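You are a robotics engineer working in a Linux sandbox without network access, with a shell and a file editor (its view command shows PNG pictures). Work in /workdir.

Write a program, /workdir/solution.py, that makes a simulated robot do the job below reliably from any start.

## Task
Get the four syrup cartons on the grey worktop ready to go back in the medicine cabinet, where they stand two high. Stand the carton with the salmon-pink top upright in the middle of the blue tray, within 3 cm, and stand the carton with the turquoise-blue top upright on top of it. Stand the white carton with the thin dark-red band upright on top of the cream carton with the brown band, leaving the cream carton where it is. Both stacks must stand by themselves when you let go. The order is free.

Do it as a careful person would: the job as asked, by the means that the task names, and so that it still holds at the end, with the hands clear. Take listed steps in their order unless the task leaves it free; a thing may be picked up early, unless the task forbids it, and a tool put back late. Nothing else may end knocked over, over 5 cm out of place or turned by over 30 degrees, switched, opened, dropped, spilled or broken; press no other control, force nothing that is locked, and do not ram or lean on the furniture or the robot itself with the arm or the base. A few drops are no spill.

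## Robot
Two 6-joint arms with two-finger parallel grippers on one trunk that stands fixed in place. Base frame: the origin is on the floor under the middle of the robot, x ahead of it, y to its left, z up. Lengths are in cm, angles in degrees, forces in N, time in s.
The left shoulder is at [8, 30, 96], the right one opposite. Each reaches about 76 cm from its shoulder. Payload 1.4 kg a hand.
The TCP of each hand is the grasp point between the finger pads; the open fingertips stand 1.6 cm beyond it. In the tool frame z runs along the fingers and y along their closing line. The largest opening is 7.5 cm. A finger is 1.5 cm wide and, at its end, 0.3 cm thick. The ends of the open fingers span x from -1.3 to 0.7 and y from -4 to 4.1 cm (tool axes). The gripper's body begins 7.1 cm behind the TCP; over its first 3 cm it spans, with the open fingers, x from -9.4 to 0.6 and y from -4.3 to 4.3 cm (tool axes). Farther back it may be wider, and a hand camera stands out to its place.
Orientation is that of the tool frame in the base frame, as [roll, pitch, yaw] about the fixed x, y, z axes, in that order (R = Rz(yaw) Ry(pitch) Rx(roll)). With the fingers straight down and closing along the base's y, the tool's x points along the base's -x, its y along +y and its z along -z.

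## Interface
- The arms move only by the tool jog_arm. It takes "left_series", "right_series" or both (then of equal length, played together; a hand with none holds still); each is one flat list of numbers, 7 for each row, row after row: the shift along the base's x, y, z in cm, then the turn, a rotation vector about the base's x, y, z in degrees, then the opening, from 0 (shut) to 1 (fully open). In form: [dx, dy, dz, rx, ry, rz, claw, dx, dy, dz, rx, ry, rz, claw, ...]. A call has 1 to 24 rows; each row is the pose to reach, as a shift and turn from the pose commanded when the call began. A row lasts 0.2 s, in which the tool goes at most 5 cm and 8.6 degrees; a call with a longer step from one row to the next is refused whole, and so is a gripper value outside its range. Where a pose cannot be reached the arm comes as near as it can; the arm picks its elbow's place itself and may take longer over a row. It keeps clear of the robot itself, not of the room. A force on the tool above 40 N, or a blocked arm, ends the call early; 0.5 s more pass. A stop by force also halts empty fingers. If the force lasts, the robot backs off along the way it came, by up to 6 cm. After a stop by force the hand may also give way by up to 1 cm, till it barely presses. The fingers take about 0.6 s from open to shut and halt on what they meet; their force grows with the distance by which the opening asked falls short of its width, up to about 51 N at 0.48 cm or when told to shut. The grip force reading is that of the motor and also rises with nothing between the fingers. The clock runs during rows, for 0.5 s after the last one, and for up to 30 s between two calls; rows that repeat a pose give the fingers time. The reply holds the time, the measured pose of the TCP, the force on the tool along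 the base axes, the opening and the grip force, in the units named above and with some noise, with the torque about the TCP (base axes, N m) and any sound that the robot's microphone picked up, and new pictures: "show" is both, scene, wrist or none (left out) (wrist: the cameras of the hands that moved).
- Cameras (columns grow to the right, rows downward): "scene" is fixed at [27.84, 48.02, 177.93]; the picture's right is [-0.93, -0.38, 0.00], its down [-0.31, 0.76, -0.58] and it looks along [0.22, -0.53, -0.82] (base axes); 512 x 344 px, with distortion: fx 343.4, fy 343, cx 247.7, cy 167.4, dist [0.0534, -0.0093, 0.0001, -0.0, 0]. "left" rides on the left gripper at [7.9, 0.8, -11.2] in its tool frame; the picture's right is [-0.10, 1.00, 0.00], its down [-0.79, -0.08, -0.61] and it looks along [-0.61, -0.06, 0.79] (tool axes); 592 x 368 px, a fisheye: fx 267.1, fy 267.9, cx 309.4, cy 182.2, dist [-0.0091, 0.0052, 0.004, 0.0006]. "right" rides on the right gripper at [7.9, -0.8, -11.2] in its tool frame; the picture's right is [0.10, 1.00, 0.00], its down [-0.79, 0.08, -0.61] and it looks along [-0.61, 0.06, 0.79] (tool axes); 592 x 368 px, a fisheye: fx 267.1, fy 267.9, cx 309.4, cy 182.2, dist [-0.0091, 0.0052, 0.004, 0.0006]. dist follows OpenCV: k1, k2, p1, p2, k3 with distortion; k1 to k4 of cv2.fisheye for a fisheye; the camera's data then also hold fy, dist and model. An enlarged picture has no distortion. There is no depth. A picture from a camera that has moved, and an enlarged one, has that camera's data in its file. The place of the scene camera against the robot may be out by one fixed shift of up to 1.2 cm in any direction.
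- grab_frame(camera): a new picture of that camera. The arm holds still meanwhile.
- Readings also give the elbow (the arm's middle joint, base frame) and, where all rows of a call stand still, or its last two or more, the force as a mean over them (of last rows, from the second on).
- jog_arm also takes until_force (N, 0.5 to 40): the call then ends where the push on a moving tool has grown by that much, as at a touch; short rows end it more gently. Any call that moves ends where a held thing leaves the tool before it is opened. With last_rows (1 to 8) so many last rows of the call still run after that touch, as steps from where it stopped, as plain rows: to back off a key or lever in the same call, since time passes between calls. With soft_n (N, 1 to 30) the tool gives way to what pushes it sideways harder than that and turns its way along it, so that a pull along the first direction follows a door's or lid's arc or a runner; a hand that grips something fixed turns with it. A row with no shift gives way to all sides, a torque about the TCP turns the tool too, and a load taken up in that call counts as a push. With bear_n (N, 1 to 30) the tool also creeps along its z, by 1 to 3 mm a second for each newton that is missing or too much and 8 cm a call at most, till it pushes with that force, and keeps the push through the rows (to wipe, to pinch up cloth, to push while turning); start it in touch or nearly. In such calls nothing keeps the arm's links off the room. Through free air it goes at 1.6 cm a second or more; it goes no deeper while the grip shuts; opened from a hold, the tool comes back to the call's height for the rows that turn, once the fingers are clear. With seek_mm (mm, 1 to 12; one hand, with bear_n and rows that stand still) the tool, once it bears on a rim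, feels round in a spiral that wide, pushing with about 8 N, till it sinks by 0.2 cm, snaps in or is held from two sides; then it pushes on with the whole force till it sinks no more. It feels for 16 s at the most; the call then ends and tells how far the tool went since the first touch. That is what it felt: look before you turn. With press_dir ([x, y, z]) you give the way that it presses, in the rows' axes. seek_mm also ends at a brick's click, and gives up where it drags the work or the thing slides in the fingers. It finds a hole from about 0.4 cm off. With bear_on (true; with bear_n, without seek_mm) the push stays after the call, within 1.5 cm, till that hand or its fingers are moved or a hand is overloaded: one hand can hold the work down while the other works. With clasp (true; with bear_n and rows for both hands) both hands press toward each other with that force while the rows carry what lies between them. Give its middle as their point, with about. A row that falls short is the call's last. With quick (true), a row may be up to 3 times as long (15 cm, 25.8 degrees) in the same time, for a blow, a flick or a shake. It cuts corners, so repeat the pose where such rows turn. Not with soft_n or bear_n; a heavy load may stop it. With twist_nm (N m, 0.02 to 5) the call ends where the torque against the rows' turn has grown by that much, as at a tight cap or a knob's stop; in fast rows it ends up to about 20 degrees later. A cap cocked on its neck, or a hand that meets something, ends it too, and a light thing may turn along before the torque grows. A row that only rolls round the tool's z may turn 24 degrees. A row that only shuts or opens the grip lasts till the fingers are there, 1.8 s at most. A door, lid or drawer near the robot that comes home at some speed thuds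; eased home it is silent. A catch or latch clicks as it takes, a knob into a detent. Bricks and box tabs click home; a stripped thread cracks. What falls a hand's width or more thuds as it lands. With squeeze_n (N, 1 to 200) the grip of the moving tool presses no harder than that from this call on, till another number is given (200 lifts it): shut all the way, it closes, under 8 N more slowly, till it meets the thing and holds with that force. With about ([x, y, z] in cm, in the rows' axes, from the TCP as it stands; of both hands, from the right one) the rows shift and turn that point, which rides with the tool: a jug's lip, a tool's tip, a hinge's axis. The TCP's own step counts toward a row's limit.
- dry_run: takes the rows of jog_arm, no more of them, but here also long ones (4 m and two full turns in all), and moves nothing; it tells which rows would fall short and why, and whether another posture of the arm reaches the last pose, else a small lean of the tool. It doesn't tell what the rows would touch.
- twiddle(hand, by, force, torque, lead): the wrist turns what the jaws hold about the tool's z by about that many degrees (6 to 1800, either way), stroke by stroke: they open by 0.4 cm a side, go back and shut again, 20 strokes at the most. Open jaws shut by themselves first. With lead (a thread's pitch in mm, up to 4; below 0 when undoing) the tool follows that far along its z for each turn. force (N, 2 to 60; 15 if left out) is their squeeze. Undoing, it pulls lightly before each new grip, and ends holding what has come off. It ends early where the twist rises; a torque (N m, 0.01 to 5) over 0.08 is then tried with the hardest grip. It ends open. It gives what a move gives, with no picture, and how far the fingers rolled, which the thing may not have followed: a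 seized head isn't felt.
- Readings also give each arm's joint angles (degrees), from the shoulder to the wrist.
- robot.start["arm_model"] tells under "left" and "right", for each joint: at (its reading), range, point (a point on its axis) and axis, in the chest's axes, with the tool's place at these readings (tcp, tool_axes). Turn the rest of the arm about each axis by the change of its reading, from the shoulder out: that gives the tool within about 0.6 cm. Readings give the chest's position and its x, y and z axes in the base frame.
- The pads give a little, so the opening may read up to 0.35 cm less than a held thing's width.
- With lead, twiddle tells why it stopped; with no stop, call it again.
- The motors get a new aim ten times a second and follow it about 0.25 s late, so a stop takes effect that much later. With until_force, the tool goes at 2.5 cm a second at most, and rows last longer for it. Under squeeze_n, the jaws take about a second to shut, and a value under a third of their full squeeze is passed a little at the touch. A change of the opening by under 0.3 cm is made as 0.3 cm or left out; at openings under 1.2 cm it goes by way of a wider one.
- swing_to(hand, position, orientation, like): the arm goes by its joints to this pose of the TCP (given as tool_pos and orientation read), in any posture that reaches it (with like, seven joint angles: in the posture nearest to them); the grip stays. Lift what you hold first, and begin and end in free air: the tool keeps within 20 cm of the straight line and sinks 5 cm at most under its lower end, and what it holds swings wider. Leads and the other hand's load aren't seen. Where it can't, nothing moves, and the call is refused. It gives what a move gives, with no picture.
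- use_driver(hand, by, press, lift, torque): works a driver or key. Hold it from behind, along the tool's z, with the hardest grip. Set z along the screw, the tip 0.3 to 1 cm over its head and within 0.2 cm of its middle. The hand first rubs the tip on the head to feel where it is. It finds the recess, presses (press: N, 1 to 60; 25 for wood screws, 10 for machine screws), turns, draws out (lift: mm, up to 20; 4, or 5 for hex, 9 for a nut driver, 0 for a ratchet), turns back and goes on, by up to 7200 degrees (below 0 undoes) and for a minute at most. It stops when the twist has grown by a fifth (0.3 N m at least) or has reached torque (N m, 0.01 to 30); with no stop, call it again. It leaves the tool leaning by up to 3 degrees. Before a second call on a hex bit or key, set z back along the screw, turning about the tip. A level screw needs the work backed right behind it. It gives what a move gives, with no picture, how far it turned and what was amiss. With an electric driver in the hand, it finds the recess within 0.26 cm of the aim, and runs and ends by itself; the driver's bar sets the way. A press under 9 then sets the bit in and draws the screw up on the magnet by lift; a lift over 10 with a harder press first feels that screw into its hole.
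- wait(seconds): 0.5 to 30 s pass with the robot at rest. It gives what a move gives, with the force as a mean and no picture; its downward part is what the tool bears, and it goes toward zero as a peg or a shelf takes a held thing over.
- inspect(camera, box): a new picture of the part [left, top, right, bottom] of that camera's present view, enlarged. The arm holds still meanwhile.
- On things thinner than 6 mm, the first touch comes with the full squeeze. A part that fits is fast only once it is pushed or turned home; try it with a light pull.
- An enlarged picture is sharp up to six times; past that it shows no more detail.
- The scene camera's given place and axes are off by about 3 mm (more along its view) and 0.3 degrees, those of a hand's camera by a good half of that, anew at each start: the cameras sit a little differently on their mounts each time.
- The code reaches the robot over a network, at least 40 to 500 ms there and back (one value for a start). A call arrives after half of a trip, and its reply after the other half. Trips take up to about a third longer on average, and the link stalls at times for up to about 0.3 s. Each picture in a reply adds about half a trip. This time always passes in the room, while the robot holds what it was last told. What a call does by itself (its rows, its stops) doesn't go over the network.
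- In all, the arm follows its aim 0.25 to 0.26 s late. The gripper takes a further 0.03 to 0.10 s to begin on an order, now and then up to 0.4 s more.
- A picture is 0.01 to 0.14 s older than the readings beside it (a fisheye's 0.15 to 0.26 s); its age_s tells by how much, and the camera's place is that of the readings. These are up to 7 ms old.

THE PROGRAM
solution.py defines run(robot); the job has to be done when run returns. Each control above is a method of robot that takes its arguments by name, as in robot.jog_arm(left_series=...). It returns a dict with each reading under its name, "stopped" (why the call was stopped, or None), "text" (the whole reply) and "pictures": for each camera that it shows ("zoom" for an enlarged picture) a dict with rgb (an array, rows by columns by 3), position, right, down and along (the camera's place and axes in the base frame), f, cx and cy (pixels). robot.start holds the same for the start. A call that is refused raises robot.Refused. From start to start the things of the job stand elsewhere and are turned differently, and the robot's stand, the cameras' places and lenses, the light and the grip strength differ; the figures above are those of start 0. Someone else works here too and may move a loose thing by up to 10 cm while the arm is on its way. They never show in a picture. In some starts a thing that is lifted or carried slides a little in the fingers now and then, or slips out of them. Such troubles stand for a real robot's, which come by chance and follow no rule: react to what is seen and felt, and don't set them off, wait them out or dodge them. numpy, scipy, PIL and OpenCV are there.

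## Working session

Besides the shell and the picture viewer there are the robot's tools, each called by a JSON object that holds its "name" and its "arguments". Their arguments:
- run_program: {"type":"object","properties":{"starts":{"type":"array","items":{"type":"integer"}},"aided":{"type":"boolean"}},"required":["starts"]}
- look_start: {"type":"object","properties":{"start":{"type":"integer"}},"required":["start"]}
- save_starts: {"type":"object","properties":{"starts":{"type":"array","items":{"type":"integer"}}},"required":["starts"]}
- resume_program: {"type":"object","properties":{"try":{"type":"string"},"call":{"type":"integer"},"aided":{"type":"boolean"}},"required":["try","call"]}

Start 0 reads:
t: 0.0
left_tool_pos: [39.72, 30.01, 88.66]
left_orientation: [179.5, 0.1, 179.5]
left_ft_force: [0.2, 0.6, -0.1]
left_torque: [0.01, -0.02, 0.0]
left_opening: 7.5
left_gripper_force: 0.1
left_joint angles: [0.3, 26.6, 0.0, 93.0, 60.3, 90.5, -0.3]
left_elbow: [19.81, 29.91, 119.59]
right_tool_pos: [39.81, -29.99, 88.55]
right_orientation: [-179.7, 0.4, -179.6]
right_ft_force: [0.1, 0.6, 0.1]
right_torque: [-0.02, 0.01, 0.0]
right_opening: 7.5
right_gripper_force: 0.0
right_joint angles: [0.2, 26.6, 0.0, 93.3, 59.7, 90.2, -0.3]
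right_elbow: [19.81, -30.0, 119.61]
chest position: [0.0, 0.01, 96.0]
chest axes: [[1.0, 0.0, 0.0], [0.0, 1.0, 0.0], [0.0, 0.0, 1.0]]
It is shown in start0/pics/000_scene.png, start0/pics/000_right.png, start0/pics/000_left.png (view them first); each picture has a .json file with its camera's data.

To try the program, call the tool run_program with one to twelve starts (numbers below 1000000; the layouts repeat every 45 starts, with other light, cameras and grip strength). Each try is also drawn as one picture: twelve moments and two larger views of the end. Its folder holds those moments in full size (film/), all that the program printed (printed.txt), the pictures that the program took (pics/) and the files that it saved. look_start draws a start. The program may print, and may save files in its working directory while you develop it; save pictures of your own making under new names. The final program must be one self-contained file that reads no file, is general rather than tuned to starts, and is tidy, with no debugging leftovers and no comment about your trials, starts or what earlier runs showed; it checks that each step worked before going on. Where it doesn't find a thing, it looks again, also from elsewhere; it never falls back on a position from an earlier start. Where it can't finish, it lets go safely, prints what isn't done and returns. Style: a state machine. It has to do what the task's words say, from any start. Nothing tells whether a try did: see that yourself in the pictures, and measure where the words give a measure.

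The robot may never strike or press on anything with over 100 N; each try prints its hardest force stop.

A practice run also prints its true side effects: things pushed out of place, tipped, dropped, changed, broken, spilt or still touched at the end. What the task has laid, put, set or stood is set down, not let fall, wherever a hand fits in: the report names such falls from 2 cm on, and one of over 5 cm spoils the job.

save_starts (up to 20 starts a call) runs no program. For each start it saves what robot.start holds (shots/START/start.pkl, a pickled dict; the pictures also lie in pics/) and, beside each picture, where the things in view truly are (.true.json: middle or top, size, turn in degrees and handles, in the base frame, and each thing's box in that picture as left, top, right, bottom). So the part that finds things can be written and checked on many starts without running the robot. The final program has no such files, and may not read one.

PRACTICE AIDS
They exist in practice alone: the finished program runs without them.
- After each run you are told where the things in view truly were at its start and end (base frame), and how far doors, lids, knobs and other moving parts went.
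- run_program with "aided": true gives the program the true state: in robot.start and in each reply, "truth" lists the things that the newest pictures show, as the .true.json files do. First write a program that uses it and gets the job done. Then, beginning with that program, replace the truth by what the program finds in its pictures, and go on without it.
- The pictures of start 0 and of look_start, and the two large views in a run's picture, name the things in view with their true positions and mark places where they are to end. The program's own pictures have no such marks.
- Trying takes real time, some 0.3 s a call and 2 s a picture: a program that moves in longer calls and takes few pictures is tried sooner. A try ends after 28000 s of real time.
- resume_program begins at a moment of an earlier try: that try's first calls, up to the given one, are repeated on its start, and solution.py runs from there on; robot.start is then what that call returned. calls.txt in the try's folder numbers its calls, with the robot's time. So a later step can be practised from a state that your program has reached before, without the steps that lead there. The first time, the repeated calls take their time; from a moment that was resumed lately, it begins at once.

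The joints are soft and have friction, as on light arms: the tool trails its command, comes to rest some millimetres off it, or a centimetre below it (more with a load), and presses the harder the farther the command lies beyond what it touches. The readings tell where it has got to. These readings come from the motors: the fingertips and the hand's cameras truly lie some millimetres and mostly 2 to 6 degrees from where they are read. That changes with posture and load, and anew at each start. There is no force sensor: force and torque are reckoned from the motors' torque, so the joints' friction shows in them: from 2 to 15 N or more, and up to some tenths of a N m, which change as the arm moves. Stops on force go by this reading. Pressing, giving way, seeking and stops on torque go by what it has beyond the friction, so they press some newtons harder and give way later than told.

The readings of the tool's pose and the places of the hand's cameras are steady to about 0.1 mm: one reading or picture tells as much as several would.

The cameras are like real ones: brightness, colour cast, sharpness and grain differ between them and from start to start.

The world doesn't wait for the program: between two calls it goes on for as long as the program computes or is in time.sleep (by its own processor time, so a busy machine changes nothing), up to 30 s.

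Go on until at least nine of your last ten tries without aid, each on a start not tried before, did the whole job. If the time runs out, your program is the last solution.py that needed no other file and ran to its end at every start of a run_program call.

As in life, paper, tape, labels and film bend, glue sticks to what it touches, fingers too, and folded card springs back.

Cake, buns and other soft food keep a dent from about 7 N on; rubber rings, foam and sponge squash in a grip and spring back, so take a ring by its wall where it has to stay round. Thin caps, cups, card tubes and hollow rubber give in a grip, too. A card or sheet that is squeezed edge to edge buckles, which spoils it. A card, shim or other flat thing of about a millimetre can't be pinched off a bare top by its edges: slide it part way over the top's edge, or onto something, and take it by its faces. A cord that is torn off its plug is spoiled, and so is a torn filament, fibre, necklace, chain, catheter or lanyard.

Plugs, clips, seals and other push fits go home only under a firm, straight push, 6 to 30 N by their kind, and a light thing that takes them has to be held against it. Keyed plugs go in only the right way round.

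```bash
cd /workdir; ls -laR . | head -50; cat start0/pics/*.json; nproc; python3 -c "import cv2, scipy, numpy; print(cv2.__version__, scipy.__version__, numpy.__version__)"; python3 --version
```

```text
.:
total 16
drwxr-xr-x  4 agent agent 4096 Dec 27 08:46 .
drwxr-xr-x 22 root  root  4096 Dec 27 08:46 ..
drwxr-xr-x  2 agent agent 4096 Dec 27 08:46 pics
drwxr-xr-x  3 agent agent 4096 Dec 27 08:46 start0

./pics:
total 8
drwxr-xr-x 2 agent agent 4096 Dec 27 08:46 .
drwxr-xr-x 4 agent agent 4096 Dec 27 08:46 ..

./start0:
total 12
drwxr-xr-x 3 agent agent 4096 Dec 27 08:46 .
drwxr-xr-x 4 agent agent 4096 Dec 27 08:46 ..
drwxr-xr-x 2 agent agent 4096 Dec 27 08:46 pics

./start0/pics:
total 840
drwxr-xr-x 2 agent agent   4096 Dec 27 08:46 .
drwxr-xr-x 3 agent agent   4096 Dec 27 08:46 ..
-rw-r--r-- 1 agent agent    271 Jan  1  1970 000_left.json
-rw-r--r-- 1 agent agent 283982 Jan  1  1970 000_left.png
-rw-r--r-- 1 agent agent    272 Jan  1  1970 000_right.json
-rw-r--r-- 1 agent agent 257870 Jan  1  1970 000_right.png
-rw-r--r-- 1 agent agent    272 Jan  1  1970 000_scene.json
-rw-r--r-- 1 agent agent 293875 Jan  1  1970 000_scene.png
{"position": [31.81, 30.82, 99.89], "right": [0.1065, 0.9943, 0.0073], "down": [0.7862, -0.0887, 0.6116], "along": [0.6087, -0.0594, -0.7911], "f": 267.1, "cx": 309.4, "cy": 182.2, "fy": 267.9, "dist": [-0.0091, 0.0052, 0.004, 0.0006], "model": "fisheye", "age_s": 0.168}{"position": [31.83, -30.68, 99.83], "right": [-0.1052, 0.9945, -0.0058], "down": [0.7825, 0.0863, 0.6167], "along": [0.6137, 0.0604, -0.7872], "f": 267.1, "cx": 309.4, "cy": 182.2, "fy": 267.9, "dist": [-0.0091, 0.0052, 0.004, 0.0006], "model": "fisheye", "age_s": 0.181}{"position": [27.84, 48.02, 177.93], "right": [-0.9258, -0.3779, 0.0], "down": [-0.3088, 0.7564, -0.5766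], "along": [0.2179, -0.5338, -0.817], "f": 343.4, "cx": 247.7, "cy": 167.4, "fy": 343.0, "dist": [0.0534, -0.0093, 0.0001, -0.0, 0], "model": "radial", "age_s": 0.121}2
4.12.0 1.16.1 2.3.5
Python 3.13.15
```

View /workdir/start0/pics/000_scene.png

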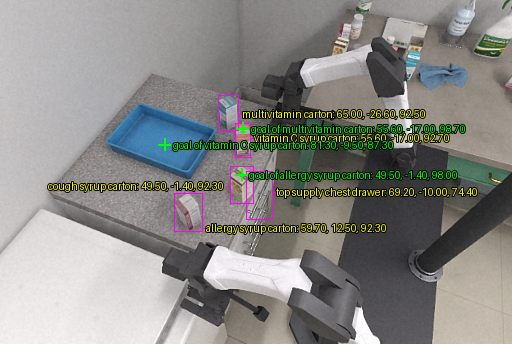

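View /workdir/start0/pics/000_right.png

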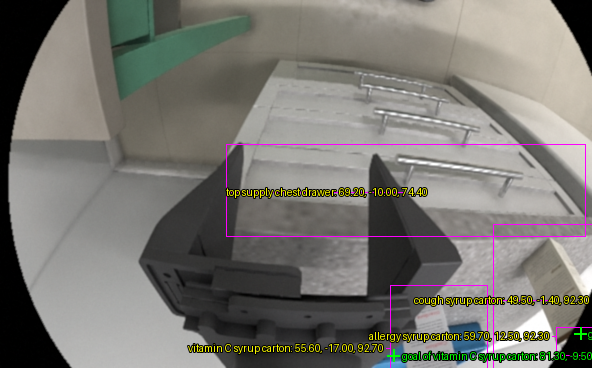

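View /workdir/start0/pics/000_left.png

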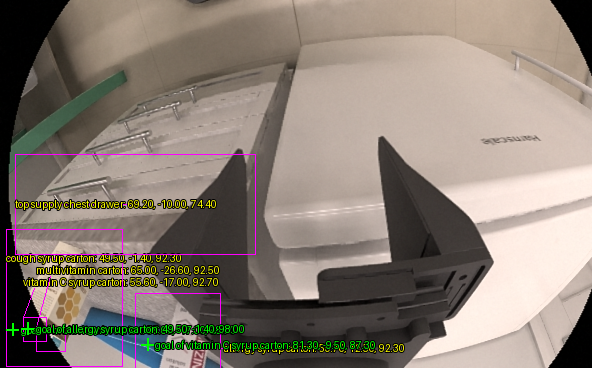

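{"name": "save_starts", "arguments": {"starts": [0,1,2,3,4,5,6,7,8,9,10,11,12,13,14,15,16,17,18,19]}}

```text
shots/0: start.pkl, pics/000_scene.true.json, pics/000_right.true.json, pics/000_left.true.json
shots/1: start.pkl, pics/000_scene.true.json, pics/000_right.true.json, pics/000_left.true.json
shots/2: start.pkl, pics/000_scene.true.json, pics/000_right.true.json, pics/000_left.true.json
shots/3: start.pkl, pics/000_scene.true.json, pics/000_right.true.json, pics/000_left.true.json
shots/4: start.pkl, pics/000_scene.true.json, pics/000_right.true.json, pics/000_left.true.json
shots/5: start.pkl, pics/000_scene.true.json, pics/000_right.true.json, pics/000_left.true.json
shots/6: start.pkl, pics/000_scene.true.json, pics/000_right.true.json, pics/000_left.true.json
shots/7: start.pkl, pics/000_scene.true.json, pics/000_right.true.json, pics/000_left.true.json
shots/8: start.pkl, pics/000_scene.true.json, pics/000_right.true.json, pics/000_left.true.json
shots/9: start.pkl, pics/000_scene.true.json, pics/000_right.true.json, pics/000_left.true.json
shots/10: start.pkl, pics/000_scene.true.json, pics/000_right.true.json, pics/000_left.true.json
shots/11: start.pkl, pics/000_scene.true.json, pics/000_right.true.json, pics/000_left.true.json
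shots/12: start.pkl, pics/000_scene.true.json, pics/000_right.true.json, pics/000_left.true.json
shots/13: start.pkl, pics/000_scene.true.json, pics/000_right.true.json, pics/000_left.true.json
shots/14: start.pkl, pics/000_scene.true.json, pics/000_right.true.json, pics/000_left.true.json
shots/15: start.pkl, pics/000_scene.true.json, pics/000_right.true.json, pics/000_left.true.json
shots/16: start.pkl, pics/000_scene.true.json, pics/000_right.true.json, pics/000_left.true.json
shots/17: start.pkl, pics/000_scene.true.json, pics/000_right.true.json, pics/000_left.true.json
shots/18: start.pkl, pics/000_scene.true.json, pics/000_right.true.json, pics/000_left.true.json
shots/19: start.pkl, pics/000_scene.true.json, pics/000_right.true.json, pics/000_left.true.json
```

{"name": "look_start", "arguments": {"start": 1}}

```text
t: 0.0
left_tool_pos: [39.47, 29.98, 89.18]
left_orientation: [179.6, -0.5, 179.5]
left_ft_force: [-1.4, 0.2, -0.2]
left_torque: [-0.01, 0.03, 0.01]
left_opening: 7.51
left_gripper_force: 0.1
left_joint angles: [0.2, 26.3, 0.0, 92.3, 61.8, 90.4, -0.2]
left_elbow: [19.7, 29.91, 119.71]
right_tool_pos: [39.88, -30.03, 88.55]
right_orientation: [-179.6, 0.5, 179.5]
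right_ft_force: [0.6, -0.5, -0.1]
right_torque: [0.0, 0.02, -0.03]
right_opening: 7.51
right_gripper_force: 0.1
right_joint angles: [0.1, 26.6, 0.0, 93.2, 59.7, 90.4, 0.6]
right_elbow: [19.81, -30.0, 119.6]
chest position: [0.02, 0.0, 96.01]
chest axes: [[1.0, 0.0, 0.0], [0.0, 1.0, 0.0], [0.0, 0.0, 1.0]]
pictures: runs/002_start1/pics/000_scene.png, runs/002_start1/pics/000_right.png, runs/002_start1/pics/000_left.png
```

```bash
cd /workdir; ls -R shots/0; cat shots/0/pics/*.true.json; python3 -c "
import pickle
d=pickle.load(open('shots/0/start.pkl','rb'))
for k,v in d.items():
    if k=='pictures':
        for c,p in v.items(): print(c,{kk:(vv if kk!='rgb' else vv.shape) for kk,vv in p.items()})
    else: print(k,repr(v))
"
```

```text
shots/0:
pics
start.pkl

shots/0/pics:
000_left.json
000_left.png
000_left.true.json
000_right.json
000_right.png
000_right.true.json
000_scene.json
000_scene.png
000_scene.true.json
{"time_s": 0.0, "things": [{"name": "vitamin C syrup carton", "centre": [55.6, -17.0, 92.7], "size": [4.4, 4.4, 11.4], "yaw": -153.0, "tilt": 0, "foot_top_z": [87.0, 98.4], "box": [23, 317, 46, 341]}, {"name": "blue stock tray", "top": [81.3, -9.5, 87.3], "size": [17.0, 28.0], "yaw": -91.0}, {"name": "multivitamin carton", "centre": [65.0, -26.6, 92.5], "size": [4.5, 4.5, 11.0], "yaw": 149.0, "tilt": 0, "foot_top_z": [87.0, 98.0], "box": [36, 327, 65, 351]}, {"name": "allergy syrup carton", "centre": [59.7, 12.5, 92.3], "size": [4.6, 4.6, 10.7], "yaw": -118.0, "tilt": 0, "foot_top_z": [87.0, 97.7], "box": [135, 293, 220, 398]}, {"name": "cough syrup carton", "centre": [49.5, -1.4, 92.3], "size": [4.7, 4.7, 10.7], "yaw": 161.0, "tilt": 0, "foot_top_z": [87.0, 97.7], "box": [6, 229, 122, 366]}, {"name": "top supply chest drawer", "centre": [69.2, -10.0, 74.4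], "handles": [[46.0, -10.0, 76.1]], "moves": "slides", "axis": [-1.0, 0.0, 0.0], "now": 0.0, "shut_open": [0.0, 44.5], "box": [15, 154, 255, 254]}]}{"time_s": 0.0, "things": [{"name": "vitamin C syrup carton", "centre": [55.6, -17.0, 92.7], "size": [4.4, 4.4, 11.4], "yaw": -153.0, "tilt": 0, "foot_top_z": [87.0, 98.4], "box": [390, 285, 487, 406]}, {"name": "blue stock tray", "top": [81.3, -9.5, 87.3], "size": [17.0, 28.0], "yaw": -91.0}, {"name": "multivitamin carton", "centre": [65.0, -26.6, 92.5], "size": [4.5, 4.5, 11.0], "yaw": 149.0, "tilt": 0, "foot_top_z": [87.0, 98.0]}, {"name": "allergy syrup carton", "centre": [59.7, 12.5, 92.3], "size": [4.6, 4.6, 10.7], "yaw": -118.0, "tilt": 0, "foot_top_z": [87.0, 97.7], "box": [556, 327, 592, 355]}, {"name": "cough syrup carton", "centre": [49.5, -1.4, 92.3], "size": [4.7, 4.7, 10.7], "yaw": 161.0, "tilt": 0, "foot_top_z": [87.0, 97.7], "box": [493, 224, 613, 374]}, {"name": "top supply chest drawer", "centre": [69.2, -10.0, 74.4], "handles": [[46.0, -10.0, 76.1]], "moves": "slides", "axis": [-1.0, 0.0, 0.0], "now": 0.0, "shut_open": [0.0, 44.5], "box": [226, 144, 585, 236]}]}{"time_s": 0.0, "things": [{"name": "vitamin C syrup carton", "centre": [55.6, -17.0, 92.7], "size": [4.4, 4.4, 11.4], "yaw": -153.0, "tilt": 0, "foot_top_z": [87.0, 98.4], "box": [235, 123, 250, 157]}, {"name": "blue stock tray", "top": [81.3, -9.5, 87.3], "size": [17.0, 28.0], "yaw": -91.0}, {"name": "multivitamin carton", "centre": [65.0, -26.6, 92.5], "size": [4.5, 4.5, 11.0], "yaw": 149.0, "tilt": 0, "foot_top_z": [87.0, 98.0], "box": [218, 95, 238, 130]}, {"name": "allergy syrup carton", "centre": [59.7, 12.5, 92.3], "size": [4.6, 4.6, 10.7], "yaw": -118.0, "tilt": 0, "foot_top_z": [87.0, 97.7], "box": [174, 193, 202, 231]}, {"name": "cough syrup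 carton", "centre": [49.5, -1.4, 92.3], "size": [4.7, 4.7, 10.7], "yaw": 161.0, "tilt": 0, "foot_top_z": [87.0, 97.7], "box": [230, 166, 253, 203]}, {"name": "top supply chest drawer", "centre": [69.2, -10.0, 74.4], "handles": [[46.0, -10.0, 76.1]], "moves": "slides", "axis": [-1.0, 0.0, 0.0], "now": 0.0, "shut_open": [0.0, 44.5], "box": [246, 171, 272, 219]}]}stopped None
text 't: 0.0\nleft_tool_pos: [39.72, 30.01, 88.66]\nleft_orientation: [179.5, 0.1, 179.5]\nleft_ft_force: [0.2, 0.6, -0.1]\nleft_torque: [0.01, -0.02, 0.0]\nleft_opening: 7.5\nleft_gripper_force: 0.1\nleft_joint angles: [0.3, 26.6, 0.0, 93.0, 60.3, 90.5, -0.3]\nleft_elbow: [19.81, 29.91, 119.59]\nright_tool_pos: [39.81, -29.99, 88.55]\nright_orientation: [-179.7, 0.4, -179.6]\nright_ft_force: [0.1, 0.6, 0.1]\nright_torque: [-0.02, 0.01, 0.0]\nright_opening: 7.5\nright_gripper_force: 0.0\nright_joint angles: [0.2, 26.6, 0.0, 93.3, 59.7, 90.2, -0.3]\nright_elbow: [19.81, -30.0, 119.61]\nchest position: [0.0, 0.01, 96.0]\nchest axes: [[1.0, 0.0, 0.0], [0.0, 1.0, 0.0], [0.0, 0.0, 1.0]]'
t 0.0
left_tool_pos [39.72, 30.01, 88.66]
left_orientation [179.5, 0.1, 179.5]
left_ft_force [0.2, 0.6, -0.1]
left_torque [0.01, -0.02, 0.0]
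left_opening 7.5
left_gripper_force 0.1
left_joint angles [0.3, 26.6, 0.0, 93.0, 60.3, 90.5, -0.3]
left_elbow [19.81, 29.91, 119.59]
right_tool_pos [39.81, -29.99, 88.55]
right_orientation [-179.7, 0.4, -179.6]
right_ft_force [0.1, 0.6, 0.1]
right_torque [-0.02, 0.01, 0.0]
right_opening 7.5
right_gripper_force 0.0
right_joint angles [0.2, 26.6, 0.0, 93.3, 59.7, 90.2, -0.3]
right_elbow [19.81, -30.0, 119.61]
chest position [0.0, 0.01, 96.0]
chest axes [[1.0, 0.0, 0.0], [0.0, 1.0, 0.0], [0.0, 0.0, 1.0]]
scene {'position': array([ 27.84,  48.02, 177.93]), 'right': array([-0.9258, -0.3779,  0.    ]), 'down': array([-0.3088,  0.7564, -0.5766]), 'along': array([ 0.2179, -0.5338, -0.817 ]), 'f': 343.4, 'cx': 247.7, 'cy': 167.4, 'fy': 343.0, 'dist': array([ 0.0534, -0.0093,  0.0001, -0.    ,  0.    ]), 'model': 'radial', 'age_s': 0.121, 'rgb': (344, 512, 3)}
right {'position': array([ 31.83, -30.68,  99.83]), 'right': array([-0.1052,  0.9945, -0.0058]), 'down': array([0.7825, 0.0863, 0.6167]), 'along': array([ 0.6137,  0.0604, -0.7872]), 'f': 267.1, 'cx': 309.4, 'cy': 182.2, 'fy': 267.9, 'dist': array([-0.0091,  0.0052,  0.004 ,  0.0006]), 'model': 'fisheye', 'age_s': 0.181, 'rgb': (368, 592, 3)}
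left {'position': array([31.81, 30.82, 99.89]), 'right': array([0.1065, 0.9943, 0.0073]), 'down': array([ 0.7862, -0.0887,  0.6116]), 'along': array([ 0.6087, -0.0594, -0.7911]), 'f': 267.1, 'cx': 309.4, 'cy': 182.2, 'fy': 267.9, 'dist': array([-0.0091,  0.0052,  0.004 ,  0.0006]), 'model': 'fisheye', 'age_s': 0.168, 'rgb': (368, 592, 3)}
arm_model {'left': {'at': [0.26, 26.62, 0.0, 93.05, 60.27, 90.46, -0.26], 'range': [[-148.0, 173.0], [-88.0, 118.0], [0.0, 0.0], [2.0, 175.0], [-88.0, 88.0], [2.0, 178.0], [-118.0, 118.0]], 'point': [[6.0, 30.0, -4.09], [8.0, 29.99, 0.0], [8.0, 29.99, 0.0], [19.83, 29.93, 23.6], [44.09, 29.83, 16.69], [48.04, 29.81, 9.29], [44.1, 29.86, 5.76]], 'axis': [[0.0, 0.0, -1.0], [0.0045, 1.0, 0.0], [0.0, 0.0, 0.0], [0.0045, 1.0, 0.0], [0.0045, 1.0, 0.0], [1.0, -0.0045, 0.0012], [-0.0012, -0.0081, 1.0]], 'slides': [False, False, False, False, False, False, False], 'tcp': [39.71, 30.0, -7.34], 'tool_axes': [[-1.0, 0.009, -0.0011], [0.009, 0.9999, 0.0081], [0.0012, 0.0081, -1.0]]}, 'right': {'at': [0.17, 26.6, 0.0, 93.25, 59.73, 90.25, -0.27], 'range': [[-148.0, 173.0], [-88.0, 118.0], [0.0, 0.0], [2.0, 175.0], [-88.0, 88.0], [2.0, 178.0], [-118.0, 118.0]], 'point': [[6.0, -30.0, -4.09], [8.0, -29.99, 0.0], [8.0, -29.99, 0.0], [19.82, -29.96, 23.61], [44.06, -29.89, 16.61], [48.06, -29.88, 9.24], [44.14, -29.9, 5.69]], 'axis': [[0.0, 0.0, 1.0], [-0.0029, 1.0, 0.0], [0.0, 0.0, 0.0], [-0.0029, 1.0, 0.0], [-0.0029, 1.0, 0.0], [-1.0, -0.0029, -0.0073], [0.0073, -0.0043, -1.0]], 'slides': [False, False, False, False, False, False, False], 'tcp': [39.83, -29.99, -7.45], 'tool_axes': [[-0.9999, -0.0076, -0.0073], [-0.0075, 1.0, -0.0044], [0.0073, -0.0043, -1.0]]}}
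```

{"name": "save_starts", "arguments": {"starts": [20,21,22,23,24,25,26,27,28,29,30,31,32,33,34,35,36,37,38,39]}}

```text
shots/20: start.pkl, pics/000_scene.true.json, pics/000_right.true.json, pics/000_left.true.json
shots/21: start.pkl, pics/000_scene.true.json, pics/000_right.true.json, pics/000_left.true.json
shots/22: start.pkl, pics/000_scene.true.json, pics/000_right.true.json, pics/000_left.true.json
shots/23: start.pkl, pics/000_scene.true.json, pics/000_right.true.json, pics/000_left.true.json
shots/24: start.pkl, pics/000_scene.true.json, pics/000_right.true.json, pics/000_left.true.json
shots/25: start.pkl, pics/000_scene.true.json, pics/000_right.true.json, pics/000_left.true.json
shots/26: start.pkl, pics/000_scene.true.json, pics/000_right.true.json, pics/000_left.true.json
shots/27: start.pkl, pics/000_scene.true.json, pics/000_right.true.json, pics/000_left.true.json
shots/28: start.pkl, pics/000_scene.true.json, pics/000_right.true.json, pics/000_left.true.json
shots/29: start.pkl, pics/000_scene.true.json, pics/000_right.true.json, pics/000_left.true.json
shots/30: start.pkl, pics/000_scene.true.json, pics/000_right.true.json, pics/000_left.true.json
shots/31: start.pkl, pics/000_scene.true.json, pics/000_right.true.json, pics/000_left.true.json
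shots/32: start.pkl, pics/000_scene.true.json, pics/000_right.true.json, pics/000_left.true.json
shots/33: start.pkl, pics/000_scene.true.json, pics/000_right.true.json, pics/000_left.true.json
shots/34: start.pkl, pics/000_scene.true.json, pics/000_right.true.json, pics/000_left.true.json
shots/35: start.pkl, pics/000_scene.true.json, pics/000_right.true.json, pics/000_left.true.json
shots/36: start.pkl, pics/000_scene.true.json, pics/000_right.true.json, pics/000_left.true.json
shots/37: start.pkl, pics/000_scene.true.json, pics/000_right.true.json, pics/000_left.true.json
shots/38: start.pkl, pics/000_scene.true.json, pics/000_right.true.json, pics/000_left.true.json
shots/39: start.pkl, pics/000_scene.true.json, pics/000_right.true.json, pics/000_left.true.json
```

{"name": "save_starts", "arguments": {"starts": [40,41,42,43,44,45,46,47,48,49,50,51,52,53,54,55,56,57,58,59]}}

```text
shots/40: start.pkl, pics/000_scene.true.json, pics/000_right.true.json, pics/000_left.true.json
shots/41: start.pkl, pics/000_scene.true.json, pics/000_right.true.json, pics/000_left.true.json
shots/42: start.pkl, pics/000_scene.true.json, pics/000_right.true.json, pics/000_left.true.json
shots/43: start.pkl, pics/000_scene.true.json, pics/000_right.true.json, pics/000_left.true.json
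shots/44: start.pkl, pics/000_scene.true.json, pics/000_right.true.json, pics/000_left.true.json
shots/45: start.pkl, pics/000_scene.true.json, pics/000_right.true.json, pics/000_left.true.json
shots/46: start.pkl, pics/000_scene.true.json, pics/000_right.true.json, pics/000_left.true.json
shots/47: start.pkl, pics/000_scene.true.json, pics/000_right.true.json, pics/000_left.true.json
shots/48: start.pkl, pics/000_scene.true.json, pics/000_right.true.json, pics/000_left.true.json
shots/49: start.pkl, pics/000_scene.true.json, pics/000_right.true.json, pics/000_left.true.json
shots/50: start.pkl, pics/000_scene.true.json, pics/000_right.true.json, pics/000_left.true.json
shots/51: start.pkl, pics/000_scene.true.json, pics/000_right.true.json, pics/000_left.true.json
shots/52: start.pkl, pics/000_scene.true.json, pics/000_right.true.json, pics/000_left.true.json
shots/53: start.pkl, pics/000_scene.true.json, pics/000_right.true.json, pics/000_left.true.json
shots/54: start.pkl, pics/000_scene.true.json, pics/000_right.true.json, pics/000_left.true.json
shots/55: start.pkl, pics/000_scene.true.json, pics/000_right.true.json, pics/000_left.true.json
shots/56: start.pkl, pics/000_scene.true.json, pics/000_right.true.json, pics/000_left.true.json
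shots/57: start.pkl, pics/000_scene.true.json, pics/000_right.true.json, pics/000_left.true.json
shots/58: start.pkl, pics/000_scene.true.json, pics/000_right.true.json, pics/000_left.true.json
shots/59: start.pkl, pics/000_scene.true.json, pics/000_right.true.json, pics/000_left.true.json
```

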